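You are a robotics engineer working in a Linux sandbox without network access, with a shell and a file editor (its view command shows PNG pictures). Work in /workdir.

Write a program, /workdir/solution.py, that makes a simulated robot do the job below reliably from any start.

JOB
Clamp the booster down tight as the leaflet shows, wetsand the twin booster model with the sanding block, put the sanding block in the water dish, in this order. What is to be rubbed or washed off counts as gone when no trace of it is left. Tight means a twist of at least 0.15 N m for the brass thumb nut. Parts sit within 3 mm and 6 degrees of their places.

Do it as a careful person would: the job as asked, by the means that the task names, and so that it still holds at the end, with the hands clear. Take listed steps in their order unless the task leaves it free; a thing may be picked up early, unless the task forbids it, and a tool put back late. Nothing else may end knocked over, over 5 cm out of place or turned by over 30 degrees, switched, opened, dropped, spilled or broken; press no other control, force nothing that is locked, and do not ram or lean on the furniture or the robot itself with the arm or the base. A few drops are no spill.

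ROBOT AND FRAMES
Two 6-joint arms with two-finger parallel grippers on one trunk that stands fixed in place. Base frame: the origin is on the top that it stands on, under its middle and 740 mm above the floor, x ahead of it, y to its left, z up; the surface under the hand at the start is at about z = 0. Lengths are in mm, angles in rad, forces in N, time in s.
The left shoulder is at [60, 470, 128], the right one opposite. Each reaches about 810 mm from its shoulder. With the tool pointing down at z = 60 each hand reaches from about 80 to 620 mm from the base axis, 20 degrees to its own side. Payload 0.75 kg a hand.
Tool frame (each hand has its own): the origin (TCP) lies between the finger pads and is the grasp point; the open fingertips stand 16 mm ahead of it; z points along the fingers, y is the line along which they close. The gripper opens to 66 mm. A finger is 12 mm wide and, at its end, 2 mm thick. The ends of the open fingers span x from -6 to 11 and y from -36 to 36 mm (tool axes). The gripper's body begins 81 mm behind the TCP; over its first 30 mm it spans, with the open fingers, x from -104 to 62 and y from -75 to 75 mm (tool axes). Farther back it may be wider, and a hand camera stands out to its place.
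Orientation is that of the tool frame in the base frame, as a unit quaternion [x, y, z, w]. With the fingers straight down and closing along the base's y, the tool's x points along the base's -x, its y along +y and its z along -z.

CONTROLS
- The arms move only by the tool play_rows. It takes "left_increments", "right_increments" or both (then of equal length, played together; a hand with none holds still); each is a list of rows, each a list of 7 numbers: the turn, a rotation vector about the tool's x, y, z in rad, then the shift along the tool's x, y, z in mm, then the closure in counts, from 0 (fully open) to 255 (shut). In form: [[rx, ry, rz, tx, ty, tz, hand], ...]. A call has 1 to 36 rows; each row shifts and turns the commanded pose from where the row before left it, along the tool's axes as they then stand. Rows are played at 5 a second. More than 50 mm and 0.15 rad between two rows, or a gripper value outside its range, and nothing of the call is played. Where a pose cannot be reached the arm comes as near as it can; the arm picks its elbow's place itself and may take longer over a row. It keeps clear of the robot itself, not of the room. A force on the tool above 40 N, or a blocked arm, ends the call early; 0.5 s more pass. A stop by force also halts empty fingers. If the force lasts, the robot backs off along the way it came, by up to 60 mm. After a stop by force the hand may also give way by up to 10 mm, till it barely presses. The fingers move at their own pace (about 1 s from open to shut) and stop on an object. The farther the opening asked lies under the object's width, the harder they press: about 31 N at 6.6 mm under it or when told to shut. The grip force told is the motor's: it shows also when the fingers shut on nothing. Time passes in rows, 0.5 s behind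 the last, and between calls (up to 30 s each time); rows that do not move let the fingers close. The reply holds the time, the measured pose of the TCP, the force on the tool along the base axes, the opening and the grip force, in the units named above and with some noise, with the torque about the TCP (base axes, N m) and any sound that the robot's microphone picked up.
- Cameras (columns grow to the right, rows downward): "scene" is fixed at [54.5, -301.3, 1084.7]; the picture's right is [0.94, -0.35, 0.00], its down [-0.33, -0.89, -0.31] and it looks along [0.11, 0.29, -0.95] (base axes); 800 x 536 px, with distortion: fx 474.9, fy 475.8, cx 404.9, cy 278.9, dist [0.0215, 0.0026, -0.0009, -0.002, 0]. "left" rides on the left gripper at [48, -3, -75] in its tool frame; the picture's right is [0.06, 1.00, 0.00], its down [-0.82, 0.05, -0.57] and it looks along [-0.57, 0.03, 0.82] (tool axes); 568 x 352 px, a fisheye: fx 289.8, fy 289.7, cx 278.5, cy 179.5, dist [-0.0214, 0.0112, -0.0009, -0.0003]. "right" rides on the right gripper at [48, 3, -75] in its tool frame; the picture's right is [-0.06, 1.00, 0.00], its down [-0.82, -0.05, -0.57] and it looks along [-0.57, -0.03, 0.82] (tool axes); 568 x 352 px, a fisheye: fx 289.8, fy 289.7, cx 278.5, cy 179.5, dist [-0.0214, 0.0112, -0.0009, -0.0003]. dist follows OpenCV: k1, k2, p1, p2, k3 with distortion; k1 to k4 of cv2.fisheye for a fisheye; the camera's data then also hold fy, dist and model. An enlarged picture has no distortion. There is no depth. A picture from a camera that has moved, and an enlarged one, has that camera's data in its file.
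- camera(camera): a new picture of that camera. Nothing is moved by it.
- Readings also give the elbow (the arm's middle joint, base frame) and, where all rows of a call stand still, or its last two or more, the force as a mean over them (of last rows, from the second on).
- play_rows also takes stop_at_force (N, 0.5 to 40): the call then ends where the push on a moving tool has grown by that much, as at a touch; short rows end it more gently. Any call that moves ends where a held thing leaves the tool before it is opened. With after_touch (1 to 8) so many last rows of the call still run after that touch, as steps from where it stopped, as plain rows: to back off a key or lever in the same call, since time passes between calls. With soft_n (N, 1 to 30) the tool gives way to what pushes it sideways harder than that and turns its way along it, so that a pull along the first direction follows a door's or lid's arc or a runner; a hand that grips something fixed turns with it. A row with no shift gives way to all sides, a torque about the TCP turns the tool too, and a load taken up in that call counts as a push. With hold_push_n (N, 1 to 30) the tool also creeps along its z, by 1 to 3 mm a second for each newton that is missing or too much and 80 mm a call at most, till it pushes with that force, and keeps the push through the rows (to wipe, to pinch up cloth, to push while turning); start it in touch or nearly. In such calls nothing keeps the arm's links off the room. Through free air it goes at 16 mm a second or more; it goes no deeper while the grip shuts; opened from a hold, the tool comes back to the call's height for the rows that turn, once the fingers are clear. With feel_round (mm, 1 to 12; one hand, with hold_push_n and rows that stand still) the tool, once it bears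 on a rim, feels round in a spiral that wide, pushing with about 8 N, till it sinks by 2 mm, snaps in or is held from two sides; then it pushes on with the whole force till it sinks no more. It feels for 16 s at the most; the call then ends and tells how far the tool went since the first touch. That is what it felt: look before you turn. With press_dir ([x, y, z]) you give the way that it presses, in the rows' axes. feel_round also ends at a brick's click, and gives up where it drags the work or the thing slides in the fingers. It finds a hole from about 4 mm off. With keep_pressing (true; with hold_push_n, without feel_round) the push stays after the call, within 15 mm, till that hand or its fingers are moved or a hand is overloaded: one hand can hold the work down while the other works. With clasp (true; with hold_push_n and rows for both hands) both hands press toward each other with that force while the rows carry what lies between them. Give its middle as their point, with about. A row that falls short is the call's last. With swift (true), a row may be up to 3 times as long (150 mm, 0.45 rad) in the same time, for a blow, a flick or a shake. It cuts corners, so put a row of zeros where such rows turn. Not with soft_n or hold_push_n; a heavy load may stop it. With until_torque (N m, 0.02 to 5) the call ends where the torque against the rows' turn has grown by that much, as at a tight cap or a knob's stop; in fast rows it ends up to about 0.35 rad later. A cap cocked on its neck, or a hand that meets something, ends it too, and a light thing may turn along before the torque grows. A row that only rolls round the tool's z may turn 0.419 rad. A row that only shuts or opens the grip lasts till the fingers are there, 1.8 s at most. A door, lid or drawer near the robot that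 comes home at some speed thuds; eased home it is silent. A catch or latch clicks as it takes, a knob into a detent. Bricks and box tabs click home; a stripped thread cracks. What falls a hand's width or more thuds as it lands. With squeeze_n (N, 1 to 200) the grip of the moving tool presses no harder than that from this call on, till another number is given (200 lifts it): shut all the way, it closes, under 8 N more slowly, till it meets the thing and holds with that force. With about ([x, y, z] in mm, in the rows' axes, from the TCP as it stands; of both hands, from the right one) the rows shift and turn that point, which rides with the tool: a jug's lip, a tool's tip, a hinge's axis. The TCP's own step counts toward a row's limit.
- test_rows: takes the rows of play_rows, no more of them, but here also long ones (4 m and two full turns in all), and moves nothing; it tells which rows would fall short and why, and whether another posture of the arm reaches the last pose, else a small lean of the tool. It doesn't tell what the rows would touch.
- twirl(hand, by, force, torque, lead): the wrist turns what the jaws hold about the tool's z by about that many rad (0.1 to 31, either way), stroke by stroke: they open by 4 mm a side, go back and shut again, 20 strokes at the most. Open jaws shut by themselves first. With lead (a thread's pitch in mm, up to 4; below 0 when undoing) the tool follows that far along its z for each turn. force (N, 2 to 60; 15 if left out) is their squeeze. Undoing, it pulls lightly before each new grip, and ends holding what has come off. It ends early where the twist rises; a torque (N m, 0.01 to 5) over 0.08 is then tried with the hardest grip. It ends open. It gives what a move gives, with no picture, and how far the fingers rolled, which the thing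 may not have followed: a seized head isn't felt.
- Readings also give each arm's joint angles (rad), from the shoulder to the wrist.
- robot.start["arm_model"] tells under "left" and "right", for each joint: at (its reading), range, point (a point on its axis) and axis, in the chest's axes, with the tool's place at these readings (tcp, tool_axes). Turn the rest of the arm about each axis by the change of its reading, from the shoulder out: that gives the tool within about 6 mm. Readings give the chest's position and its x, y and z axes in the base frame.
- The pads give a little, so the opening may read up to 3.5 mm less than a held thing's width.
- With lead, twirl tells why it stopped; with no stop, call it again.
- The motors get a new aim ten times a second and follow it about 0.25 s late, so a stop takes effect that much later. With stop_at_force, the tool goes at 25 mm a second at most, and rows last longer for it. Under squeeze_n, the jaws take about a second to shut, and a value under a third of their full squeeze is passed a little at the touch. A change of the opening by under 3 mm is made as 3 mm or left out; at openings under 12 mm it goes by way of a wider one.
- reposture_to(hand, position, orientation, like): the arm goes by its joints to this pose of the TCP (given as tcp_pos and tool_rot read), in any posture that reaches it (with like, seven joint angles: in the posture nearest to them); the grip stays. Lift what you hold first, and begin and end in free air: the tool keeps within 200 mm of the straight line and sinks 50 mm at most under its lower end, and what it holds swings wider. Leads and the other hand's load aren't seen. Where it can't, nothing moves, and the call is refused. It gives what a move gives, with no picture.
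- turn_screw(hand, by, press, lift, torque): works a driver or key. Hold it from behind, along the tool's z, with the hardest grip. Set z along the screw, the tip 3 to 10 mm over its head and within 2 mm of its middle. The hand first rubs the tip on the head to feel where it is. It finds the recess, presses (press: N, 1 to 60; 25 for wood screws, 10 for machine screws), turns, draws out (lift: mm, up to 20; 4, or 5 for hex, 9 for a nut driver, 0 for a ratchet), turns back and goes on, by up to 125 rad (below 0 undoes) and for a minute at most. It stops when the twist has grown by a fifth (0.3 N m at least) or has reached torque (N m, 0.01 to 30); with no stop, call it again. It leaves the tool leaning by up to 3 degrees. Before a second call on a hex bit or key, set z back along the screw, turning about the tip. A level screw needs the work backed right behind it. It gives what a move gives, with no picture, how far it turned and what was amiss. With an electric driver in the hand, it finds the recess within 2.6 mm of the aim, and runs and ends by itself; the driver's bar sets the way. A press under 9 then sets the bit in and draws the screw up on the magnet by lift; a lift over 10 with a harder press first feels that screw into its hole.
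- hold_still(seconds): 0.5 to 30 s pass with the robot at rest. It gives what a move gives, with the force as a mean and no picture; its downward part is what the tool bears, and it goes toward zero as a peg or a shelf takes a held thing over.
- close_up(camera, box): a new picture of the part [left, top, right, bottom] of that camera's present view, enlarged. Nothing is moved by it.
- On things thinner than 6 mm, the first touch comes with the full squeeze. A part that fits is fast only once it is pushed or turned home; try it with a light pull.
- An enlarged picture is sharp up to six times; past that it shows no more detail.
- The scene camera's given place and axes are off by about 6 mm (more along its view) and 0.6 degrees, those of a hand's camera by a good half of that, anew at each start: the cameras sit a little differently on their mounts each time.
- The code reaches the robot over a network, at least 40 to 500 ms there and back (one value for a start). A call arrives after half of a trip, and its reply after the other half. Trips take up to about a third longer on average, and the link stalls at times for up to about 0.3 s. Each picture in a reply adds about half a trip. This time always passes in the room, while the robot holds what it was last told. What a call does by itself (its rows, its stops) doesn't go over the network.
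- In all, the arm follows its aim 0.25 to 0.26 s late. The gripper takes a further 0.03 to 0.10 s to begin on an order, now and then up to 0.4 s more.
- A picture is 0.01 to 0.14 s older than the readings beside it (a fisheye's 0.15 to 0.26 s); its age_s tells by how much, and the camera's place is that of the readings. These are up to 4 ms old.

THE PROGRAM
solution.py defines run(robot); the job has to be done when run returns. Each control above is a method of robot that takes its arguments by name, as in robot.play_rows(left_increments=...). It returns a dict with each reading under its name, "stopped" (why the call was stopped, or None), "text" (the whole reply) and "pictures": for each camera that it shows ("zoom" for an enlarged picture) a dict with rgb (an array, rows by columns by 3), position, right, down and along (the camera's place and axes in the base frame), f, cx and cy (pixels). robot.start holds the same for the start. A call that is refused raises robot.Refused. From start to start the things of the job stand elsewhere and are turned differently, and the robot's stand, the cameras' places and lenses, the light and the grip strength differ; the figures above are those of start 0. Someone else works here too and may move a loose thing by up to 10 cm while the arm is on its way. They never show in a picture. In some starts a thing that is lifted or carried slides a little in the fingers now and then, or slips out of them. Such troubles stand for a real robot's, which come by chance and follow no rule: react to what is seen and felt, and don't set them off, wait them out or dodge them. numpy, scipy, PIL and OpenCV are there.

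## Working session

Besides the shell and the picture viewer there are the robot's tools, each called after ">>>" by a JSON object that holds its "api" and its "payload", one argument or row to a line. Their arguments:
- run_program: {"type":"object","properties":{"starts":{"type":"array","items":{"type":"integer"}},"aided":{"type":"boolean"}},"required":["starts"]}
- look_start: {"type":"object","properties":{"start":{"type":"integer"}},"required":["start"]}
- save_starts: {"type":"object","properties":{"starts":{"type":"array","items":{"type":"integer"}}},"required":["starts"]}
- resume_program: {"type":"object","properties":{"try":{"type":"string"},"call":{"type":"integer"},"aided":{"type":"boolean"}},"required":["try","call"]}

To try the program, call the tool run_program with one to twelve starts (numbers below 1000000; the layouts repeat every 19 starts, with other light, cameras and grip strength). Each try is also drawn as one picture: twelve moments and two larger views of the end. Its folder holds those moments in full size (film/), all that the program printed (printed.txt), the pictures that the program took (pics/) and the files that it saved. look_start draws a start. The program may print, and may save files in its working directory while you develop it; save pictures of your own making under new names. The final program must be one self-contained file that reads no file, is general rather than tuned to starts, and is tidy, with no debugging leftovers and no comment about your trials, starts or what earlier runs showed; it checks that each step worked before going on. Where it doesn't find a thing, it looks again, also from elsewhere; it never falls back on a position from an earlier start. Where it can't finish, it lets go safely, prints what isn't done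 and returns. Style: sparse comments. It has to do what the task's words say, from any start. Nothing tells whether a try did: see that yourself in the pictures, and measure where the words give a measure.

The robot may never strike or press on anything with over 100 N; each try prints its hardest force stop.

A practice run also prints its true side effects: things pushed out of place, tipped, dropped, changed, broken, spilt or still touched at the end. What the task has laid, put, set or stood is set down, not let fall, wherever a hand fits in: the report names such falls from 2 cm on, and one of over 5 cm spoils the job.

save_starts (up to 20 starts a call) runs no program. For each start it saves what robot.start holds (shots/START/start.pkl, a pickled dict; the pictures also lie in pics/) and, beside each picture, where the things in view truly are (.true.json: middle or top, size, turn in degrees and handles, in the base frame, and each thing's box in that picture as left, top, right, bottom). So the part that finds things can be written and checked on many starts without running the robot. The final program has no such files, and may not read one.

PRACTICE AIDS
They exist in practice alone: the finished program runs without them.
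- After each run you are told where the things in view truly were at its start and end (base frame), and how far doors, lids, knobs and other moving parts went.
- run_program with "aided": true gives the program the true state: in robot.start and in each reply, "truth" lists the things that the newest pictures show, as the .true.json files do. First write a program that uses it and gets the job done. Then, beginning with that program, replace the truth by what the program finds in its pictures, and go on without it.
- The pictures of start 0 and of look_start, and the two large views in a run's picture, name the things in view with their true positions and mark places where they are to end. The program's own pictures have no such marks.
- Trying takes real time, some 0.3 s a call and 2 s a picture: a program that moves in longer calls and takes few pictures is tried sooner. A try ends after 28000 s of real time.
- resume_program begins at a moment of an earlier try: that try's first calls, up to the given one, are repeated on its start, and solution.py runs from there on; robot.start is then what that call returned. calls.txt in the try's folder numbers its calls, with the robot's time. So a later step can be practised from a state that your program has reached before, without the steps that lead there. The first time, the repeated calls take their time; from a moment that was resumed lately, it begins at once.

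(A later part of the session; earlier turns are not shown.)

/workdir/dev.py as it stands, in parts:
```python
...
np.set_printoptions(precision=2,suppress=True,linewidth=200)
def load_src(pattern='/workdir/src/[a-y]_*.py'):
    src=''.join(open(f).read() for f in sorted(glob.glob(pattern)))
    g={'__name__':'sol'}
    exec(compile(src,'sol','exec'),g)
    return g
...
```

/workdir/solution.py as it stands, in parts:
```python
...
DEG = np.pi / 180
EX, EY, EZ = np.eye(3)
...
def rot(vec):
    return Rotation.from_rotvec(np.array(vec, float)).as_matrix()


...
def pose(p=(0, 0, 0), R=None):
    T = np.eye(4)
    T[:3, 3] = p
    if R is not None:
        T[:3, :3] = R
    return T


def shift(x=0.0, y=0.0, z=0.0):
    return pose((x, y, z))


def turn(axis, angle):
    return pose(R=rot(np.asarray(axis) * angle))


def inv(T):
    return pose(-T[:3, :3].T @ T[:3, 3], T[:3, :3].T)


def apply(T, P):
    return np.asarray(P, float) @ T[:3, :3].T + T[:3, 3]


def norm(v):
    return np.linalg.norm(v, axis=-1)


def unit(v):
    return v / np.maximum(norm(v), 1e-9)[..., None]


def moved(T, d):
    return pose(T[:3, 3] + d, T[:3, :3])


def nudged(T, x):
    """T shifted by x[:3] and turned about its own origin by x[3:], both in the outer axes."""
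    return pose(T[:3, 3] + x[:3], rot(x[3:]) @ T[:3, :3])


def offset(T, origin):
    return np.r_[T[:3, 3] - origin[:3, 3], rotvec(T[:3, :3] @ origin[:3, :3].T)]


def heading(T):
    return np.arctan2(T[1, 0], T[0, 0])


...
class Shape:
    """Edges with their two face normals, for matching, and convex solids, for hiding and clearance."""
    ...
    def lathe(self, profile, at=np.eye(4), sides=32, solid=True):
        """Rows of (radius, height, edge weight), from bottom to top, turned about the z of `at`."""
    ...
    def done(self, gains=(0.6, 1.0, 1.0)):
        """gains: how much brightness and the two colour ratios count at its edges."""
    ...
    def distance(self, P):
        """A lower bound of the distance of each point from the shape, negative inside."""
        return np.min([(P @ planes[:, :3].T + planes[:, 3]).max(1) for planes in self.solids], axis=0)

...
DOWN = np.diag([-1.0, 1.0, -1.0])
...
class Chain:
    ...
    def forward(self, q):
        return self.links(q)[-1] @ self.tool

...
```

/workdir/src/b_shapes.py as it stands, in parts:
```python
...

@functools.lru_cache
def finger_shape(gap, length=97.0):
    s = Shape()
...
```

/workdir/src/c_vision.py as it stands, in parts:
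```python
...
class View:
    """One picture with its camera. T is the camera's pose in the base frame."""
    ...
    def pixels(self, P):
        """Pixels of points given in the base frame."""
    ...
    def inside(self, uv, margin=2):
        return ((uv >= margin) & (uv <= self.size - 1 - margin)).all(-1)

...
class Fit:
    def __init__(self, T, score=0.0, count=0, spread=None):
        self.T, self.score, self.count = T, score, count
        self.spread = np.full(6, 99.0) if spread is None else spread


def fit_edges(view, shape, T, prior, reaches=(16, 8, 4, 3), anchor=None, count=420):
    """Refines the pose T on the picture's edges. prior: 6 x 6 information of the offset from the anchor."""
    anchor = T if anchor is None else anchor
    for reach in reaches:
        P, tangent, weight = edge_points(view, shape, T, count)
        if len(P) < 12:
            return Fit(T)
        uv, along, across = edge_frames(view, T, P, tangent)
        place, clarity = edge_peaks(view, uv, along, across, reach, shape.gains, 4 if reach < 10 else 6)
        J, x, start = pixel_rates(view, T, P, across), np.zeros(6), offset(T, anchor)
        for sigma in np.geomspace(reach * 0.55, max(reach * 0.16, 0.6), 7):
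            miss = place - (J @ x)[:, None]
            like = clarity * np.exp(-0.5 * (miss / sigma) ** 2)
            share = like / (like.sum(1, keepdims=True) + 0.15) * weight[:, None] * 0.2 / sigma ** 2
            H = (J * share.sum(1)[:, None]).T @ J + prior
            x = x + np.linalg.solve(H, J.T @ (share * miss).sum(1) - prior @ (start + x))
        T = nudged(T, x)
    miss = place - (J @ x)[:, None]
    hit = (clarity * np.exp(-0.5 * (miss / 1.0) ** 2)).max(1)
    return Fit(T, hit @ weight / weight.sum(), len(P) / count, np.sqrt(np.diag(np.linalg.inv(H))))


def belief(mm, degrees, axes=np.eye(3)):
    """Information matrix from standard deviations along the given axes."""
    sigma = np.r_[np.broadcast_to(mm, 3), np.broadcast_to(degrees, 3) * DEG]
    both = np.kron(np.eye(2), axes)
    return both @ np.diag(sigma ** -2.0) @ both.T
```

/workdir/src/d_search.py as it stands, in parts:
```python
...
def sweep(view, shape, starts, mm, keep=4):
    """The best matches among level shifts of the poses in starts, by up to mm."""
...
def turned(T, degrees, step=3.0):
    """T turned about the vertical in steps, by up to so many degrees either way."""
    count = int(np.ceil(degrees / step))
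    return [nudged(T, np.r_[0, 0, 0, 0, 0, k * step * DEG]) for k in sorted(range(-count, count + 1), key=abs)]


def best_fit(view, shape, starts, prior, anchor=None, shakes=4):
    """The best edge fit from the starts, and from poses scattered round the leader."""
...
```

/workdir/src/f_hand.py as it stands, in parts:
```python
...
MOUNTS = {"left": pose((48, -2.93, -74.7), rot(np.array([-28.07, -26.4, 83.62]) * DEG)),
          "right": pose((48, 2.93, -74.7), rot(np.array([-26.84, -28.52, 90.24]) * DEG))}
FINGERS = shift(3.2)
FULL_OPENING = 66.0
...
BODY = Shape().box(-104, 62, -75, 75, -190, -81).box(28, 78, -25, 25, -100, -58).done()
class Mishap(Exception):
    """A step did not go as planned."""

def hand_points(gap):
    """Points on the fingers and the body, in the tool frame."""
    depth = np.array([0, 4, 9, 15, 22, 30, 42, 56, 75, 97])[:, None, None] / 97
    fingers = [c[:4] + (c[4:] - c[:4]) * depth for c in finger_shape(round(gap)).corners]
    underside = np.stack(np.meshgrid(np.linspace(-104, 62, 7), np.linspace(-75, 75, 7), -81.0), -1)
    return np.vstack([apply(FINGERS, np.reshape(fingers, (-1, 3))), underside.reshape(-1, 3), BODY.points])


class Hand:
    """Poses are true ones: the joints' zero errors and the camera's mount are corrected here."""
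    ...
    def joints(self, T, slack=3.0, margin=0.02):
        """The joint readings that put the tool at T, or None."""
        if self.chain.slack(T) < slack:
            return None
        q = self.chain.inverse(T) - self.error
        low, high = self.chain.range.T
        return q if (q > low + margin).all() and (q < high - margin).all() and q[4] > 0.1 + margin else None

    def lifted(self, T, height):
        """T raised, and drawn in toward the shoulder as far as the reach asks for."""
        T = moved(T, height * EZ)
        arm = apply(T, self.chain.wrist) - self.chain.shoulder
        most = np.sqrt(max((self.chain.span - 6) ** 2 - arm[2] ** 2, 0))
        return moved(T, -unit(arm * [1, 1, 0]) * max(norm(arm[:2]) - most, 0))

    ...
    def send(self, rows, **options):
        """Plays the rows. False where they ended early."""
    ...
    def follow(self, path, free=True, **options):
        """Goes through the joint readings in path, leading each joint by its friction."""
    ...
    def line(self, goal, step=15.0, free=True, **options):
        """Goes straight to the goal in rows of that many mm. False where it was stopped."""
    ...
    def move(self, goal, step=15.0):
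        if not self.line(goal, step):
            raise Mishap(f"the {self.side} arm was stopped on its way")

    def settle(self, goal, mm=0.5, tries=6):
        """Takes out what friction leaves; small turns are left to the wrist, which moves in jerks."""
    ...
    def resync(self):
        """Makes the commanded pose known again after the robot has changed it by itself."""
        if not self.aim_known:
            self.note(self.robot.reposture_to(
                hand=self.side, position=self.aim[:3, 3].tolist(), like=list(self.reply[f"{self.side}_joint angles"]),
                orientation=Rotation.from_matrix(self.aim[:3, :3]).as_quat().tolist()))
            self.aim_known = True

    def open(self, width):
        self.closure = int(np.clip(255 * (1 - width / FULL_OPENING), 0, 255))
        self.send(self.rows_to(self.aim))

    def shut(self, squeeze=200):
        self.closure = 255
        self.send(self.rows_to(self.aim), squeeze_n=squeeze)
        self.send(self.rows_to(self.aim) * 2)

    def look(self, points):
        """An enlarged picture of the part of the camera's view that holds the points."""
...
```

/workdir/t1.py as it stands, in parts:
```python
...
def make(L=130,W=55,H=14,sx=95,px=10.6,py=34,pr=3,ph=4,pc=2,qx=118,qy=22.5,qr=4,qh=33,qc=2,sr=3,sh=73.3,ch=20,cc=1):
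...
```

```bash
cd /workdir; python - <<'E'
s=open('/workdir/src/c_vision.py').read()
s=s.replace('''    def __init__(self, T, score=0.0, count=0, spread=None):
        self.T, self.score, self.count = T, score, count
        self.spread = np.full(6, 99.0) if spread is None else spread
''','''    """A pose with the share of its edges that were found (score) and in sight, and its information matrix."""

    def __init__(self, T, score=0.0, sight=0.0, info=None):
        self.T, self.score, self.sight, self.info = T, score, sight, info
''')
s=s.replace("len(P) / count, np.sqrt(np.diag(np.linalg.inv(H))))","len(P) / count, H)")
open('/workdir/src/c_vision.py','w').write(s)
E
cat > src/g_world.py <<'E'


# ---------------------------------------------------------------- what stands where

class Thing:
    """doubt: how far off its place may be, in mm. seat: its pose on the plate, once it is fitted."""

    def __init__(self, kind, T, doubt=12.0):
        self.kind, self.shape, self.T, self.doubt = kind, SHAPES[kind], T, doubt
        self.seat = None

    @property
    def centre(self):
        return apply(self.T, self.shape.centre)

    def outline(self, grow=0.0):
        grow = np.array([grow, grow, 0])
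        return apply(self.T, list(itertools.product(*zip(self.shape.lo - grow, self.shape.hi + grow))))

    def beside(self, P):
        """How far the points lie outside its footprint, negative inside."""
        out = np.abs(apply(inv(self.T), P) - self.shape.centre)[..., :2] - (self.shape.hi - self.shape.centre)[:2]
        return norm(np.maximum(out, 0)) + np.minimum(out.max(-1), 0)


ROBOT = Shape().lathe([(55, 0, 0), (55, 30, 0)]).lathe([(28, 0, 0), (28, 900, 0)])
for side in (-1, 1):
    ROBOT.lathe([(105, 0, 0), (105, 14, 0)], shift(60, side * 470)).lathe([(65, 0, 0), (65, 150, 0)], shift(60, side * 470))
ROBOT.done()


class World:
    def __init__(self):
        self.things, self.board = [], None

    def all(self, kind):
        return [thing for thing in self.things if thing.kind == kind]

    @property
    def plate(self):
        return self.all("plate")[0]

    def put(self, thing, T, doubt):
        thing.T, thing.doubt = T, doubt
        for other in self.things:
            if thing.kind == "plate" and other.seat is not None:
                other.T, other.doubt = T @ other.seat, doubt

    def ground(self, P):
        return np.where(self.board.beside(P) < 0, BOARD_TOP, 0.0)

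    def before_leaflet(self, P):
        """Distance from the leaflet, which leans away behind the board."""
        return (self.board.outline()[:, 0].max() + 8 + 0.7 * P[:, 2] - P[:, 0]) * 0.82

    def clearance(self, T, gap, skip=()):
        """The least distance between a hand at T and everything else, up to 20 mm."""
        points, fingers = apply(T, hand_points(round(gap))), finger_shape(round(gap))
        least = min(20.0, ROBOT.distance(points).min(), self.before_leaflet(points).min())
        for thing in self.things:
            near = points[thing.beside(points) < 20]
            if len(near) and thing not in skip:
                corners = apply(inv(T) @ thing.T, thing.shape.points)
                least = min(least, thing.shape.distance(apply(inv(thing.T), near)).min(), BODY.distance(corners).min(),
                            fingers.distance(apply(inv(FINGERS), corners)).min())
        return least

    def ceiling(self, P):
        """The height from which points may travel freely."""
        over_plate = np.clip(150 - 0.7 * self.plate.beside(P), 68, 120)
        return np.maximum(over_plate, P[:, 2] + (15 - self.before_leaflet(P)) / 0.57)

    def room_for(self, thing, T):
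        """Whether the thing would stand level and free at T."""
        lo, hi = thing.shape.lo, thing.shape.hi
        grid = np.meshgrid(*(np.linspace(a, b, int((b - a) / 14) + 2) for a, b in zip(lo[:2], hi[:2])), 0.0)
        P = apply(T, np.stack(grid, -1).reshape(-1, 3))
        edge = self.board.beside(P)
        if edge.max() > -8 and edge.min() < 10 or min(ROBOT.distance(P).min(), self.before_leaflet(P).min()) < 15:
            return False
        return all(other.beside(P).min() > 12 + other.doubt for other in self.things if other is not thing)


# ---------------------------------------------------------------- grasps

class Grasp:
    """A tool pose in a thing's frame, with the fingertips at `tips`, leaning by pitch between the pads."""

    def __init__(self, tips, across, width, pitch=0.0, cost=0.0, down=-EZ, play=8.0):
        self.width, self.opening, self.pitch = width, width + 2 * play, pitch
        self.cost = cost + abs(pitch) / 12
        level = pose(tips, np.column_stack([np.cross(across, down), across, down]))
        self.T = level @ shift(z=-5) @ turn(EY, pitch * DEG) @ shift(z=-11) @ inv(FINGERS)


def grasps_for(kind):
    pitches, signs = (0, 10, -10, 20, -20, 32, -32), (1, -1)
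    if kind in ("saddle", "bar"):
        tips = 5.0 if kind == "saddle" else 13.0
        spots = [(0, tips, 0), (14, min(tips, 9), 3), (-14, min(tips, 9), 3), (28, 5, 5), (-28, 5, 5)]
        return [Grasp((0, y, z), s * EX, 14, pitch, cost) for y, z, cost in spots for s in signs for pitch in pitches]
    if kind == "nut":
        ways = [rot(EZ * a * DEG) @ EY for a in range(0, 360, 30)]
        return [Grasp(3.2 * np.cross(EZ, way) + 3.5 * EZ, way, 26, pitch) for way in ways for pitch in pitches]
    if kind == "booster":
        return [Grasp((x, y, 6), s * EY, 30, pitch, abs(x) / 15, play=4.5) for x in (-19, 19, -35, 35)
                for y in (-TUBE_Y, TUBE_Y) for s in signs for pitch in pitches]
    return [Grasp((0, 0, 9), s * EY, 28, pitch) for s in signs for pitch in pitches]


GRASPS = {kind: grasps_for(kind) for kind in ("saddle", "bar", "nut", "booster", "block")}
E
python - <<'E'
s=open('/workdir/src/f_hand.py').read()
s=s.replace("def hand_points(gap):","@functools.lru_cache\ndef hand_points(gap):").replace("finger_shape(round(gap)).corners","finger_shape(gap).corners")
open('/workdir/src/f_hand.py','w').write(s)
E
cat > src/h_cell.py <<'E'


# ---------------------------------------------------------------- moving about and looking

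class Cell:
    """Both hands in the world that they know."""

    def __init__(self, robot):
        self.robot, self.world = robot, World()
        self.hands = [Hand(robot, "left"), Hand(robot, "right")]

    def raised(self, hand, q):
        """The joint readings next to q that keep the hand and its load over all things and off the camera pole."""
        T = hand.chain.forward(q + hand.error)
        points = hand_points(round(hand.gap))
        if hand.load:
            points = np.vstack([points, apply(hand.hold, hand.load.shape.points)])
        points = apply(T, points)
        lift = max((self.world.ceiling(points) - points[:, 2]).max() if self.world.things else 120 - points[:, 2].min(), 0)
        push = max(45 - norm(points[:, :2]).min(), 0) * unit(T[:3, 3] * [1, 1, 0])
        if not lift and not push.any():
            return q
        higher = hand.joints(hand.lifted(moved(T, push), lift), 1, 0)
        if higher is None or np.abs(higher - q).max() > 1.0:
            return q + np.array([0, -1, 0, 0, 0, 0]) * lift / norm(T[:2, 3] - hand.chain.shoulder[:2])
        return higher

    def travel(self, hand, goal):
        """Up, across and down to the goal."""
        end = hand.joints(goal)
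        if end is None:
            raise Mishap(f"the {hand.side} arm does not reach there")
        way = offset(goal, hand.T)
        if norm(way[:3]) < 30 and np.abs(end - hand.q).max() < 0.4:
            return hand.move(goal)
        hand.move(hand.chain.forward(self.raised(hand, hand.q) + hand.error), 25)
        hand.resync()
        top = self.raised(hand, end)
        for count in range(1, 120):
            ends = [hand.chain.forward(q) for q in np.linspace(hand.q, top, count + 1)[[0, 1, -2, -1]]]
            steps = np.array([offset(*ends[:2]), offset(*ends[2:])])
            if norm(steps[:, :3]).max() < 28 and norm(steps[:, 3:]).max() < 0.12:
                break
        if not hand.follow([self.raised(hand, q) for q in np.linspace(hand.q, top, count + 1)[1:]]):
            raise Mishap(f"the {hand.side} arm was stopped on its way")
        hand.move(goal, 20)

    def park(self, hand):
        angle = hand.sign * 55 * DEG
        goal = pose(hand.chain.shoulder + rot(EZ * angle) @ (280, 0, 70), rot(EZ * angle) @ DOWN)
        if norm(offset(goal, hand.T)[:3]) > 30:
            self.travel(hand, goal)

    def use(self, hand):
        """Gets the other hand out of this one's way."""
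        for other in self.hands:
            if other is not hand:
                self.park(other)
        return hand

    def blockers(self, view, thing):
        near = [other for other in self.world.things if other is not thing and other.kind != "plate"
                and other.doubt < 6 and norm(other.centre - thing.centre) < 200]
        return view.blockers[:1] + [(other.shape, other.T, 1.0) for other in near]

    def find(self, view, thing):
        """The best fit of the thing near where it is thought to be."""
        view.blockers = self.blockers(view, thing)
        doubt = thing.doubt + 2
        degrees = 0 if thing.kind in ("nut", "dish") else min(doubt / 2, 9)
        starts = sweep(view, thing.shape, turned(thing.T, degrees, 2 if thing.kind in ("plate", "booster") else 4), doubt)
        if not starts:
            return Fit(thing.T)
        fit = best_fit(view, thing.shape, starts, belief((10, 10, min(doubt, 8)), (5, 5, 6)))
        dbg_fit(view, thing, fit)  #dbg
        return fit

    def observe(self, hand, thing, view=None):
        fit = self.find(view or hand.look(thing.outline(thing.doubt)), thing)
        if fit.score < 0.45 or fit.sight < 0.12:
            raise Mishap(f"the {thing.kind} is not where it was seen")
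        change = offset(fit.T, thing.T)
        self.world.put(thing, fit.T, 3.0)
        return change

    def check_hold(self, hand, view=None):
        """Finds how the load sits between the fingers."""
        thing = hand.load
        thing.T = hand.T @ hand.hold
        if abs(hand.gap - hand.grasp.width) > 4.5:
            raise Mishap(f"the {thing.kind} is not in the fingers")
        view = view or hand.look(thing.outline(4))
        view.blockers = view.blockers[:1]
        axes, guess = view.tool[:3, :3], view.tool @ hand.hold
        prior = belief((4, 0.6, 4), (4 if thing.kind == "booster" else 0.7, 6, 0.7), axes)
        starts = [nudged(guess, np.r_[axes @ (x, 0, z), 0, 0, 0]) for x, z in ((0, 0), (3, 0), (-3, 0), (0, 3), (0, -3))]
        fit = best_fit(view, thing.shape, starts, prior, view.tool @ inv(hand.grasp.T))
        dbg_fit(view, thing, fit, 'hold', offset(inv(view.tool) @ fit.T, inv(hand.grasp.T)) * [1, 1, 1, 57, 57, 57])  #dbg
        if fit.score < 0.4:
            raise Mishap(f"the {thing.kind} sits askew in the fingers")
        hand.hold, thing.T = inv(view.tool) @ fit.T, fit.T

    def viewpoints(self, hand, point, count):
        """Poses from which the hand's camera sees the point, as unlike each other as can be."""
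        found = []
        for bearing, back, height, aside in itertools.product(range(0, 360, 30), (30, 110, 190), (145, 210), (-20, 20)):
            R = rot(EZ * bearing * DEG)
            T = pose(point * [1, 1, 0] + R @ (-back, 0, height), R @ rot(EZ * aside * DEG) @ DOWN)
            q = hand.joints(T, 20, 0.2)
            if q is not None and self.world.clearance(T, FULL_OPENING) >= 20:
                found.append((back + height, np.r_[T[:3, 3], 70 * q[5]], T))
        nearest = min(item[0] for item in found)
        found = sorted((item for item in found if item[0] <= nearest + 150), key=lambda item: item[0])
        chosen = found[:1]
        while len(chosen) < count:
            chosen.append(max(found, key=lambda item: min(norm(item[1] - other[1]) for other in chosen)))
        return [item[2] for item in chosen[:1] + sorted(chosen[1:], key=lambda item: item[1][3])]

    def calibrate(self, hand, sightings):
        """Looks at the plate and the fingertips from several sides, and finds the arm's and the camera's errors."""
        plate, tips = self.world.plate, []
        for goal in self.viewpoints(hand, plate.centre, 5):
            self.travel(hand, goal)
            plate.doubt = 14.0 if tips else 34.0
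            ends = apply(hand.T @ FINGERS, [(-8, -42, 20), (12, 42, -5)])
            view = hand.look(np.vstack([plate.outline(plate.doubt / 2), ends]))
            fit = self.find(view, plate)
            if fit.score < 0.5 or fit.sight < 0.3:
                continue
            sightings.append((hand, view.q, inv(view.T) @ fit.T, fit.info))
            view.T, view.blockers = MOUNTS[hand.side], []
            starts = [shift(x, 0, z) for x in (-1, 3, 7) for z in (-3, 0, 3)]
            tips.append(best_fit(view, finger_shape(round(hand.gap), 30), starts, belief(4, 0.05)).T[:3, 3])
            hand.tips = np.median(tips, axis=0)
            self.adjust(sightings)
        dbg('tips', np.array(tips).round(1).tolist())  #dbg
        if len(tips) < 3:
            raise Mishap(f"the {hand.side} camera does not find the plate")

    def adjust(self, sightings):
        """The joint errors, camera turns and plate pose that agree best with all sightings."""
        hands = [hand for hand in self.hands if any(hand is item[0] for item in sightings)]
        plate = self.world.plate
        level = pose((*plate.T[:2, 3], BOARD_TOP), rot(EZ * heading(plate.T)))
        spread = np.r_[15, 15, 1, np.array([0.5, 0.5, 3] + [0.7, 0.5, 0.5, 2, 2, 4, 0.4, 0.4, 0.4] * len(hands)) * DEG]
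        noise = np.linalg.inv(belief(0.5, 0.2))
        weights = [np.linalg.cholesky(np.linalg.inv(np.linalg.inv(item[3]) + noise)).T for item in sightings]

        def misses(x):
            for hand, own in zip(hands, (x * spread)[6:].reshape(-1, 9)):
                hand.error = own[:6]
                hand.mount = FINGERS @ pose(R=rot(own[6:])) @ pose(-hand.tips) @ MOUNTS[hand.side]
            plate.T = nudged(level, (x * spread)[:6])
            return np.concatenate([x] + [W @ offset(hand.chain.forward(q + hand.error) @ hand.mount @ seen, plate.T)
                                         for (hand, q, seen, _), W in zip(sightings, weights)])

        left = misses(least_squares(misses, np.zeros(len(spread)), loss="soft_l1", f_scale=2, max_nfev=15).x)
        plate.doubt = 3.0
        dbg('adjust', hands[-1].error / DEG, 'plate', fmt(plate.T), 'rms', left[len(spread):].std().round(2))  #dbg
E
cat > src/y_dbg.py <<'E'
#dbgfile
import pickle, time, base64
np.set_printoptions(precision=1, suppress=True, linewidth=220)
DBG = dict(calls=0, pics=0, fits=[], job=None, verbose=False, t=0)
def dbg(*a): print(f"[{DBG['calls']}]", *a)
def fmt(T): return f"{T[:3,3]} ypr{Rotation.from_matrix(T[:3,:3]).as_euler('ZYX',degrees=True)}"
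def dbg_call(hand, options):
    r = hand.reply
    if r['stopped'] or 'short' in r['text'] or DBG['verbose'] or set(options) - {'squeeze_n'}:
        extra = [l for l in r['text'].split('\n') if not l.startswith(('t:', 'left_', 'right_', 'chest'))]
        dbg(hand.side[0], options, 'at', hand.T[:3, 3], 'lag', offset(hand.read, hand.aim)[:3], 'f', hand.force, 'gap', hand.gap, ' '.join(extra)[:330])
def dbg_view(view): view.call = DBG['calls']
def dbg_fit(view, thing, fit, *more):
    DBG['fits'].append(dict(call=view.call, kind=thing.kind, cam=view.T.copy(), T=fit.T, guess=thing.T.copy(), score=fit.score, tool=getattr(view, 'tool', None), blockers=[(next((k for k, s in SHAPES.items() if s is b[0]), None), b[1]) for b in view.blockers]))
    dbg('fit', thing.kind, f'{fit.score:.2f}/{fit.sight:.2f}', *(more or (fmt(fit.T), 'moved', offset(fit.T, thing.T)[:3])))
class Counted:
    def __init__(s, robot): s.r = robot; s.start = robot.start; s.Refused = robot.Refused
    def __getattr__(s, name):
        def call(**kw):
            DBG['calls'] += 1
            out = getattr(s.r, name)(**kw); DBG['t'] = out.get('t', DBG['t'])
            if 'truth' in out: DBG['truth'] = out['truth']
            return out
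        return call
KINDS = {'cradle plate': 'plate', 'twin booster model': 'booster', 'blue saddle': 'saddle', 'orange clamp bar': 'bar', 'brass thumb nut': 'nut', 'sanding block': 'block', 'water dish': 'dish', 'sanding board': 'board'}
def truth_world(world, truth):
    world.things = []
    for t in truth:
        if t['name'] in KINDS:
            th = Thing(KINDS[t['name']], pose((*t['centre'][:2], t['centre'][2] - SHAPES[KINDS[t['name']]].centre[2]), rot(EZ * t['yaw'] * DEG)), 8.0)
            if th.kind == 'board': world.board = th
            else: world.things.append(th)
def checkpoint(job, name):
    w = job.world
    keep = lambda o, skip: {k: v for k, v in vars(o).items() if k not in skip}
    state = dict(calls=DBG['calls'], name=name, board=w.board.T, things=[keep(t, ('shape',)) for t in w.things], job=keep(job, ('robot', 'world', 'hands')),
                 start={k: v for k, v in job.robot.start.items() if k in ('arm_model', 'chest position')}, lens={h.side: {**job.robot.start['pictures'][h.side], 'rgb': np.zeros((352, 568, 0))} for h in job.hands},
                 hands=[dict(keep(h, ('robot', 'chain', 'lens', 'load', 'grasp', 'reply')), load=w.things.index(h.load) if h.load else None, grasp=vars(h.grasp) if h.load else None) for h in job.hands])
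    pickle.dump(state, open(f"ck_{DBG['calls']}.pkl", 'wb')); dbg('CHECKPOINT', name, 't', DBG['t'], 'cpu', round(time.process_time()))
def restore(robot, make):
    state = pickle.loads(base64.b64decode(RESUME))
    robot.start = {**robot.start, **state['start'], 'pictures': state['lens']}
    job = make(robot); w = job.world; DBG['calls'] = state['calls']
    w.board = Thing('board', state['board'])
    for d in state['things']:
        t = Thing(d['kind'], d['T']); vars(t).update(d); w.things.append(t)
    vars(job).update(state['job'])
    for h, d in zip(job.hands, state['hands']):
        vars(h).update(d); h.load = w.things[d['load']] if d['load'] is not None else None
        if h.load: h.grasp = Grasp((0, 0, 0), EX, 0); vars(h.grasp).update(d['grasp'])
    return job
def dbg_end(): pickle.dump(DBG['fits'], open('fits.pkl', 'wb')); dbg('END t', DBG['t'], 'cpu', round(time.process_time()))
RESUME = None
E
cat > build.py <<'E'
import sys,glob,base64,re
args=sys.argv[1:]
final='final' in args
main=next((a for a in args if a.endswith('.py')),'src/z_main.py')
ck=next((a for a in args if a.endswith('.pkl')),None)
parts=[open(f).read() for f in sorted(glob.glob('src/[a-y]_*.py'))]+[open(main).read()]
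if final:
    src=''.join(p for p in parts if not p.startswith('#dbgfile'))
    src=''.join(l for l in src.splitlines(True) if '#dbg' not in l)
else:
    src=''.join(parts)
    if ck: src=src.replace('RESUME = None','RESUME = %r'%base64.b64encode(open(ck,'rb').read()).decode())
compile(src,'solution.py','exec');open('solution.py','w').write(src);print(len(src.splitlines()),'lines')
E
cat > exp.py <<'E'
def run(robot):
    robot=Counted(robot);c=Cell(robot);w=c.world
    for h in c.hands: c.park(h)
    scene=View(robot.start['pictures']['scene']);shots=[]
    for x,y in itertools.product((150,410),(-390,-130,130,370)):
        uv=scene.pixels([(x+a,y+b,10) for a in(-140,140) for b in(-140,140)])
        box=np.clip([uv.min(0),uv.max(0)],0,scene.size).ravel()
        shots.append(robot.close_up(camera='scene',box=[int(v) for v in box])['pictures']['zoom'])
    r=robot.camera(camera='scene');truth_world(w,r['truth'])
    pickle.dump(dict(truth=r['truth'],full=r['pictures']['scene'],shots=shots),open('scene.pkl','wb'))
    w.plate.T=moved(w.plate.T,(8,-7,0));S=[]
    for h in c.hands[::-1]:
        c.use(h);c.calibrate(h,S)
    checkpoint(c,'cal')
    dbg_end()
E
python build.py exp.py
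```

```text
1045 lines
```

>>> {"api": "run_program", "payload": {
  "starts": [1,6],
  "aided": true
}}

```text
start 1: the program crashed; ended at 19 s after 17 calls; force stops 0; side effects: none; picture: runs/013_start1/film.png
truly, at the start (base frame, mm): cradle plate middle [275.0, -152.0, 51.0], turned 1.0 degrees; twin booster model middle [425.0, 200.0, 24.0], turned -90.0 degrees; blue saddle middle [242.0, 98.0, 19.0], turned -47.0 degrees; blue saddle middle [265.0, 174.0, 19.0], turned -89.0 degrees; blue saddle middle [272.0, 239.0, 19.0], turned -153.0 degrees; orange clamp bar middle [155.0, 215.0, 11.0], turned -32.0 degrees; orange clamp bar middle [243.0, 351.0, 15.0], turned 36.0 degrees; brass thumb nut middle [487.0, 4.0, 16.0], turned -114.0 degrees; brass thumb nut middle [425.0, -386.0, 16.0], turned -151.0 degrees; sanding block middle [120.0, -261.0, 12.0], turned 139.0 degrees; wet dish top [260.0, -376.0, 13.0], turned -22.0 degrees; sanding board middle [360.0, -50.0, 4.0], turned -90.0 degrees; water dish middle [260.0, -376.0, 24.0], turned -22.0 degrees; cradle leaflet middle [635.0, -50.0, 133.0], turned -90.0 degrees
truly, at the end (base frame, mm): cradle plate middle [275.0, -152.0, 51.0], turned 1.0 degrees; twin booster model middle [425.0, 200.0, 24.0], turned -90.0 degrees; blue saddle middle [242.0, 98.0, 19.0], turned -47.0 degrees; blue saddle middle [265.0, 174.0, 19.0], turned -89.0 degrees; blue saddle middle [272.0, 239.0, 19.0], turned -153.0 degrees; orange clamp bar middle [155.0, 215.0, 11.0], turned -32.0 degrees; orange clamp bar middle [243.0, 351.0, 15.0], turned 36.0 degrees; brass thumb nut middle [487.0, 4.0, 16.0], turned -114.0 degrees; brass thumb nut middle [425.0, -386.0, 16.0], turned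 -151.0 degrees; sanding block middle [120.0, -261.0, 12.0], turned 139.0 degrees; wet dish top [260.0, -376.0, 13.0], turned -22.0 degrees; folded blue t-shirt middle [387.0, 540.0, 31.0], turned -89.0 degrees; folded blue t-shirt middle [397.0, 544.0, 10.0], turned -91.0 degrees; water dish middle [260.0, -376.0, 24.0], turned -22.0 degrees; blue club t-shirt middle [468.0, 940.0, 2.0], its own corners (two of the hem, then the upper outer ends) [[237.0, 1107.0, 2.0], [237.0, 774.0, 2.0], [583.0, 688.0, 3.0], [583.0, 1192.0, 3.0]], the middle of its top edge [671.0, 940.0, 2.0], 100% lying open
Traceback (most recent call last):
  File "solution.py", line 1043, in run
    c.use(h);c.calibrate(h,S)
             ~~~~~~~~~~~^^^^^
  File "solution.py", line 940, in calibrate
    for goal in self.viewpoints(hand, plate.centre, 5):
                ~~~~~~~~~~~~~~~^^^^^^^^^^^^^^^^^^^^^^^
  File "solution.py", line 928, in viewpoints
    if q is not None and self.world.clearance(T, FULL_OPENING) >= 20:
                         ~~~~~~~~~~~~~~~~~~~~^^^^^^^^^^^^^^^^^
  File "solution.py", line 766, in clearance
    least = min(20.0, ROBOT.distance(points).min(), self.before_leaflet(points).min())
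                                                    ~~~~~~~~~~~~~~~~~~~^^^^^^^^
  File "solution.py", line 761, in before_leaflet
    return (self.board.outline()[:, 0].max() + 8 + 0.7 * P[:, 2] - P[:, 0]) * 0.82
            ^^^^^^^^^^^^^^^^^^
AttributeError: 'NoneType' object has no attribute 'outline'

start 6: the program crashed; ended at 22 s after 18 calls; force stops 0; side effects: none; picture: runs/013_start6/film.png
truly, at the start (base frame, mm): cradle plate middle [281.0, -225.0, 51.0], turned -171.0 degrees; twin booster model middle [425.0, 100.0, 24.0], turned -90.0 degrees; blue saddle middle [316.0, 83.0, 19.0], turned 131.0 degrees; blue saddle middle [117.0, -54.0, 11.0], turned 175.0 degrees; blue saddle middle [142.0, 180.0, 11.0], turned 151.0 degrees; orange clamp bar middle [288.0, 207.0, 19.0], turned -143.0 degrees; orange clamp bar middle [180.0, 245.0, 15.0], turned -89.0 degrees; brass thumb nut middle [469.0, -208.0, 16.0], turned 69.0 degrees; brass thumb nut middle [487.0, -438.0, 16.0], turned -52.0 degrees; sanding block middle [70.0, -287.0, 12.0], turned 52.0 degrees; wet dish top [275.0, -460.0, 13.0], turned -90.0 degrees; sanding board middle [360.0, -150.0, 4.0], turned -90.0 degrees; water dish middle [275.0, -460.0, 24.0], turned -90.0 degrees; cradle leaflet middle [637.0, -169.0, 133.0], turned -88.0 degrees; folded blue t-shirt middle [387.0, 440.0, 31.0], turned -89.0 degrees
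truly, at the end (base frame, mm): cradle plate middle [281.0, -225.0, 51.0], turned -171.0 degrees; twin booster model middle [425.0, 100.0, 24.0], turned -90.0 degrees; blue saddle middle [316.0, 83.0, 19.0], turned 131.0 degrees; blue saddle middle [117.0, -54.0, 11.0], turned 175.0 degrees; blue saddle middle [142.0, 180.0, 11.0], turned 151.0 degrees; orange clamp bar middle [288.0, 207.0, 19.0], turned -143.0 degrees; orange clamp bar middle [180.0, 245.0, 15.0], turned -89.0 degrees; brass thumb nut middle [469.0, -208.0, 16.0], turned 69.0 degrees; brass thumb nut middle [487.0, -438.0, 16.0], turned -52.0 degrees; sanding block middle [70.0, -287.0, 12.0], turned 52.0 degrees; wet dish top [275.0, -460.0, 13.0], turned -90.0 degrees; water dish middle [275.0, -460.0, 24.0], turned -90.0 degrees; blue club t-shirt middle [468.0, 840.0, 2.0], its own corners (two of the hem, then the upper outer ends) [[236.0, 1007.0, 2.0], [236.0, 674.0, 2.0], [583.0, 588.0, 3.0], [583.0, 1093.0, 3.0]], the middle of its top edge [671.0, 840.0, 2.0], 100% lying open; folded blue t-shirt middle [387.0, 440.0, 31.0], turned -89.0 degrees; folded blue t-shirt middle [397.0, 445.0, 10.0], turned -91.0 degrees
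Traceback (most recent call last):
  File "solution.py", line 1043, in run
    c.use(h);c.calibrate(h,S)
             ~~~~~~~~~~~^^^^^
  File "solution.py", line 940, in calibrate
    for goal in self.viewpoints(hand, plate.centre, 5):
                ~~~~~~~~~~~~~~~^^^^^^^^^^^^^^^^^^^^^^^
  File "solution.py", line 928, in viewpoints
    if q is not None and self.world.clearance(T, FULL_OPENING) >= 20:
                         ~~~~~~~~~~~~~~~~~~~~^^^^^^^^^^^^^^^^^
  File "solution.py", line 766, in clearance
    least = min(20.0, ROBOT.distance(points).min(), self.before_leaflet(points).min())
                                                    ~~~~~~~~~~~~~~~~~~~^^^^^^^^
  File "solution.py", line 761, in before_leaflet
    return (self.board.outline()[:, 0].max() + 8 + 0.7 * P[:, 2] - P[:, 0]) * 0.82
            ^^^^^^^^^^^^^^^^^^
AttributeError: 'NoneType' object has no attribute 'outline'
```

```bash
cd /workdir; python - <<'E'
s=open('exp.py').read()
s=s.replace("truth_world(w,r['truth'])","truth_world(w,r['truth']+[t for t in robot.start['truth'] if t['name'] not in {u['name'] for u in r['truth']}])")
open('exp.py','w').write(s)
E
python build.py exp.py
```

```text
1045 lines
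```

>>> {"api": "run_program", "payload": {
  "starts": [6],
  "aided": true
}}

```text
start 6: the program crashed; ended at 67 s after 41 calls; force stops 0; side effects: none; picture: runs/014_start6/film.png
truly, at the start (base frame, mm): cradle plate middle [281.0, -225.0, 51.0], turned -171.0 degrees; twin booster model middle [425.0, 100.0, 24.0], turned -90.0 degrees; blue saddle middle [316.0, 83.0, 19.0], turned 131.0 degrees; blue saddle middle [117.0, -54.0, 11.0], turned 175.0 degrees; blue saddle middle [142.0, 180.0, 11.0], turned 151.0 degrees; orange clamp bar middle [288.0, 207.0, 19.0], turned -143.0 degrees; orange clamp bar middle [180.0, 245.0, 15.0], turned -89.0 degrees; brass thumb nut middle [469.0, -208.0, 16.0], turned 69.0 degrees; brass thumb nut middle [487.0, -438.0, 16.0], turned -52.0 degrees; sanding block middle [70.0, -287.0, 12.0], turned 52.0 degrees; wet dish top [275.0, -460.0, 13.0], turned -90.0 degrees; sanding board middle [360.0, -150.0, 4.0], turned -90.0 degrees; water dish middle [275.0, -460.0, 24.0], turned -90.0 degrees; cradle leaflet middle [637.0, -169.0, 133.0], turned -88.0 degrees; folded blue t-shirt middle [387.0, 440.0, 31.0], turned -89.0 degrees
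truly, at the end (base frame, mm): cradle plate middle [281.0, -225.0, 51.0], turned -171.0 degrees; twin booster model middle [425.0, 100.0, 24.0], turned -90.0 degrees; blue saddle middle [316.0, 83.0, 19.0], turned 131.0 degrees; blue saddle middle [117.0, -54.0, 11.0], turned 175.0 degrees; blue saddle middle [142.0, 180.0, 11.0], turned 151.0 degrees; orange clamp bar middle [288.0, 207.0, 19.0], turned -143.0 degrees; orange clamp bar middle [180.0, 245.0, 15.0], turned -89.0 degrees; brass thumb nut middle [469.0, -208.0, 16.0], turned 69.0 degrees; brass thumb nut middle [487.0, -438.0, 16.0], turned -52.0 degrees; sanding block middle [70.0, -287.0, 12.0], turned 52.0 degrees; wet dish top [275.0, -460.0, 13.0], turned -90.0 degrees; water dish middle [275.0, -460.0, 24.0], turned -90.0 degrees; blue club t-shirt middle [468.0, 840.0, 2.0], its own corners (two of the hem, then the upper outer ends) [[236.0, 1007.0, 2.0], [236.0, 674.0, 2.0], [583.0, 588.0, 3.0], [583.0, 1093.0, 3.0]], the middle of its top edge [671.0, 840.0, 2.0], 100% lying open; folded blue t-shirt middle [387.0, 440.0, 31.0], turned -89.0 degrees; folded blue t-shirt middle [397.0, 445.0, 10.0], turned -91.0 degrees
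[22] fit plate 0.72/0.78 [ 276.3 -219.1    8.5] ypr[-170.3   -0.4   -1.2] moved [-12.7  12.9   1.5]
[22] adjust [-0.1 -0.1 -0.1 -1.2  0.6  0.6] plate [ 280.8 -228.5    7.9] ypr[-170.7    0.    -0.1] rms 0.04
[26] fit plate 0.74/0.99 [ 277.  -230.4    7.6] ypr[-170.6   -0.3   -0.5] moved [-3.8 -1.9 -0.3]
[26] adjust [-0.  -0.5  0.3 -1.2  0.5  1. ] plate [ 277.7 -229.3    7.5] ypr[-170.9    0.    -0.4] rms 0.82
[30] fit plate 0.75/0.62 [ 278.6 -226.9    7.6] ypr[-170.9    0.6    0.3] moved [1.  2.4 0.1]
[30] adjust [ 0.  -0.5  0.3 -1.5  0.1  1.2] plate [ 280.3 -228.5    7. ] ypr[-171.     0.5   -0.2] rms 1.23
[34] fit plate 0.71/0.88 [ 281.4 -228.1    5.2] ypr[-171.2    0.7   -0.2] moved [ 1.2  0.4 -1.8]
[34] adjust [ 0.  -0.3  0.1 -1.4  0.2  1.2] plate [ 281.6 -227.3    7.2] ypr[-171.1    0.6   -0.2] rms 1.22
[38] fit plate 0.60/0.70 [ 281.5 -227.2    8.5] ypr[-171.     1.2   -1.2] moved [-0.1  0.1  1.4]
[38] adjust [ 0.  -0.3  0.1 -1.4  0.   1.2] plate [ 281.9 -226.7    7. ] ypr[-171.1    0.7   -0.4] rms 1.22
[38] tips [[4.4, 2.3, -2.3], [4.4, 2.3, -2.0], [4.4, 2.3, -2.4], [4.4, 2.3, -2.1], [4.3, 2.3, -2.1]]
Traceback (most recent call last):
  File "solution.py", line 1043, in run
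    c.use(h);c.calibrate(h,S)
             ~~~~~~~~~~~^^^^^
  File "solution.py", line 940, in calibrate
    for goal in self.viewpoints(hand, plate.centre, 5):
                ~~~~~~~~~~~~~~~^^^^^^^^^^^^^^^^^^^^^^^
  File "solution.py", line 930, in viewpoints
    nearest = min(item[0] for item in found)
ValueError: min() iterable argument is empty
```

```bash
cd /workdir; sed -i 's/(30, 110, 190), (145, 210)/range(30, 400, 70), (145, 210)/' src/h_cell.py
cat > src/i_handling.py <<'E'


# ---------------------------------------------------------------- taking, carrying and setting down

HALF_TURN = turn(EZ, np.pi)


class Handler(Cell):
    def reach_cost(self, hand, T, grasp, above):
        """What speaks against holding a thing at T and coming from so high above; inf if it cannot be done."""
        tool = T @ grasp.T
        slack = hand.chain.slack(moved(tool, above * EZ))
        return grasp.cost + max(30 - slack, 0) / 8 if slack > 7 else np.inf

    def pose_cost(self, hand, thing, T, grasp, above, opening):
        tool, cost = T @ grasp.T, self.reach_cost(hand, T, grasp, above)
        joints = [hand.joints(moved(tool, h * EZ), 7, 0.1) for h in (0, above)] if cost < np.inf else [None]
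        if any(q is None for q in joints) or np.abs(joints[0] - joints[1]).max() > 1.0:
            return np.inf
        room = min(self.world.clearance(moved(tool, h * EZ), opening, [thing]) for h in (0, 12))
        return cost + max(9 - room, 0) / 2 + max(abs(joints[0][5]) - 2.4, 0) if room > 2 else np.inf

    def holds(self, thing, T, above, play=None):
        """All ways to hold the thing at T, as {(hand, grasp): cost}."""
        costs = {(hand, grasp): self.pose_cost(hand, thing, T, grasp, above, grasp.width + 2 * play if play else grasp.opening)
                 for hand in self.hands for grasp in GRASPS[thing.kind]}
        return {way: cost for way, cost in costs.items() if cost < np.inf}

    def spot_between(self, thing, givers, takers):
        """A free level place where one of the givers can set the thing down and one of the takers can take it."""
        turns = [0] if thing.kind == "nut" else range(0, 360, 15)
        spots = []
        for x, y, angle in itertools.product(range(100, 480, 20), range(-300, 301, 20), turns):
            T = pose((x, y, 0), rot(EZ * angle * DEG))
            T[2, 3] = self.world.ground(T[:3, 3])
            cost = sum(min(base + self.reach_cost(hand, T, grasp, 25) for (hand, grasp), base in ways[:12])
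                       for ways in (givers, takers))
            if cost < np.inf:
                spots.append((cost + norm(T[:3, 3] - thing.T[:3, 3]) / 400, T))
        for _, T in sorted(spots, key=lambda item: item[0]):
            if self.world.room_for(thing, T):
                best = [next((way for way, _ in ways[:12] if self.pose_cost(way[0], thing, T, way[1], 25, way[1].opening + 6) < np.inf), None)
                        for ways in (givers, takers)]
                if all(best):
                    return (*best[0], T)
        raise Mishap(f"there is no place to hand the {thing.kind} over")

    def pick(self, hand, thing, grasp):
        self.use(hand).open(grasp.opening)
        for _ in range(3):
            self.travel(hand, hand.lifted(thing.T @ grasp.T, 55))
            if norm(self.observe(hand, thing)[:3]) < 12:
                break
        if self.pose_cost(hand, thing, thing.T, grasp, 20, grasp.opening) == np.inf:
            return False
        hand.move(moved(thing.T @ grasp.T, 30 * EZ))
        self.observe(hand, thing)
        goal = thing.T @ grasp.T
        hand.move(moved(goal, 20 * EZ), 5)
        hand.settle(moved(goal, 20 * EZ), 1.0)
        if not hand.line(moved(goal, 3 * EZ), 4, stop_at_force=12):
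            raise Mishap(f"the fingers met something beside the {thing.kind}")
        hand.move(goal, 3)
        hand.settle(goal, 0.7, 2)
        hand.shut()
        dbg('shut', hand.gap, hand.reply[hand.side + '_grip_force'], offset(hand.T, goal)[:3])  #dbg
        hand.load, hand.grasp, hand.hold = thing, grasp, inv(grasp.T)
        hand.move(moved(hand.T, 20 * EZ), 7)
        hand.move(hand.lifted(hand.T, 30))
        self.check_hold(hand)
        return True

    def lower(self, hand, T, force=7):
        """Eases the load down till it bears; how far above T it came to rest."""
        tool = T @ inv(hand.hold)
        hand.move(moved(tool, 6 * EZ), 5)
        hand.settle(moved(tool, 6 * EZ), 0.8, 3)
        hand.line(moved(tool, -10 * EZ), 1.2, free=False, stop_at_force=force)
        return (hand.T @ hand.hold)[2, 3] - T[2, 3]

    def release(self, hand, play, rise):
        thing = hand.load
        thing.T, thing.doubt = hand.T @ hand.hold, 4.0
        hand.open(hand.grasp.width + 2 * play)
        hand.load = None
        hand.move(moved(hand.T, rise * EZ), 8)

    def set_down(self, hand, T):
        self.travel(hand, moved(T @ inv(hand.hold), 22 * EZ))
        self.check_hold(hand)
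        dbg('set down, above by', self.lower(hand, T))
        self.release(hand, (hand.grasp.opening - hand.grasp.width) / 2, 22)

    def fetch(self, thing, targets, above, play):
        """Takes the thing so that it can go to one of the targets, handing it over if need be."""
        ends = [self.holds(thing, T, above, play) for T in targets]
        for _ in range(4):
            starts = self.holds(thing, thing.T, 20)
            direct = [(starts[way] + cost, way, i) for i, end in enumerate(ends) for way, cost in end.items() if way in starts]
            if direct:
                _, (hand, grasp), i = min(direct, key=lambda item: item[0])
                dbg('direct', thing.kind, hand.side, grasp.pitch, _)
                if self.pick(hand, thing, grasp):
                    return hand, i
                continue
            takers = sorted((item for end in ends for item in end.items()), key=lambda item: item[1])
            givers = sorted(starts.items(), key=lambda item: item[1])
            if not takers or not givers:
                break
            hand, grasp, T = self.spot_between(thing, givers, takers)
            dbg('via', thing.kind, hand.side, grasp.pitch, fmt(T))
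            if self.pick(hand, thing, grasp):
                self.set_down(hand, T)
        raise Mishap(f"no hand can bring the {thing.kind} to its place")
E
cat > src/j_job.py <<'E'


# ---------------------------------------------------------------- the job

SEATS = [("saddle", shift(x, 0, SADDLE_SEAT), PIN_TIP if x == 0 else STUD_TIP) for x in (0, -STUD_X, STUD_X)]
SEATS += [("booster", shift(z=BOOSTER_SEAT), STUD_TIP)]
SEATS += [("bar", shift(x, 0, BAR_SEAT), STUD_TIP - 12) for x in (-STUD_X, STUD_X)]
SEATS += [("nut", shift(x, 0, NUT_SEAT), STUD_TIP) for x in (-STUD_X, STUD_X)]


class Job(Handler):
    def sight(self, hand, seat):
        """Finds the plate and the load in one picture."""
        plate = self.world.plate
        hand.load.T = hand.T @ hand.hold
        around = apply(plate.T @ shift(*seat[:2, 3]), list(itertools.product((-75, 75), (-60, 60), (PLATE_TOP,))))
        view = hand.look(np.vstack([around, hand.load.outline()]))
        self.check_hold(hand, view)
        self.observe(hand, plate, view)

    def over(self, hand, seat, height):
        """The tool pose that holds the load over its seat, its underside that high on the plate."""
        return self.world.plate.T @ shift(z=height - seat[2, 3]) @ seat @ inv(hand.hold)

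    def thread_on(self, hand, seat, entry):
        self.travel(hand, self.over(hand, seat, entry + 16))
        self.sight(hand, seat)
        hand.move(self.over(hand, seat, entry + 5), 4)
        self.sight(hand, seat)
        hand.settle(self.over(hand, seat, entry + 3), 0.4)
        done = hand.line(self.over(hand, seat, entry - 10), 1.2, free=False, stop_at_force=7)
        dbg('entered', done, offset(hand.T, self.over(hand, seat, entry))[:3], hand.force)
        return done

    def fit_part(self, kind, seat, entry):
        thing = min((t for t in self.world.all(kind) if t.seat is None), key=lambda t: norm(t.centre - self.world.plate.centre))
        seats = [seat, seat @ HALF_TURN]
        hand, i = self.fetch(thing, [self.world.plate.T @ s for s in seats], entry + 16 - seat[2, 3], 2.5)
        seat = seats[i]
        if not self.thread_on(hand, seat, entry):
            hand.send([[0, 0, 0, 0, 0, 0, 255]] * 3, hold_push_n=6, feel_round=4)
            hand.aim, hand.aim_known = hand.read, False
            dbg('felt', offset(hand.T, self.over(hand, seat, entry))[:3], hand.force)
        height = entry - 10
        while height > seat[2, 3] + 22:
            height -= 12
            hand.line(self.over(hand, seat, height), 3, stop_at_force=12)
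        dbg('seated, above by', self.lower(hand, self.world.plate.T @ seat), hand.force)
        self.release(hand, 2.5, entry + 12 - seat[2, 3])
        self.observe(hand, thing)
        thing.seat = seat
        dbg('rests at', offset(inv(self.world.plate.T) @ thing.T, seat) * [1, 1, 1, 57, 57, 57])
E
cat > exp.py <<'E'
def run(robot):
    robot=Counted(robot)
    try:
        if RESUME: c=restore(robot,Job);w=c.world
        else:
            c=Job(robot);w=c.world
            for h in c.hands: c.park(h)
            r=robot.camera(camera='scene');truth_world(w,r['truth']+[t for t in robot.start['truth'] if t['name'] not in {u['name'] for u in r['truth']}])
            S=[]
            for h in c.hands[::-1]:
                c.use(h);c.calibrate(h,S)
            c.n=0;checkpoint(c,'cal')
        while c.n<6:
            c.fit_part(*SEATS[c.n]);c.n+=1;checkpoint(c,f'seat{c.n}')
    finally: dbg_end()
E
python build.py exp.py
```

```text
1211 lines
```

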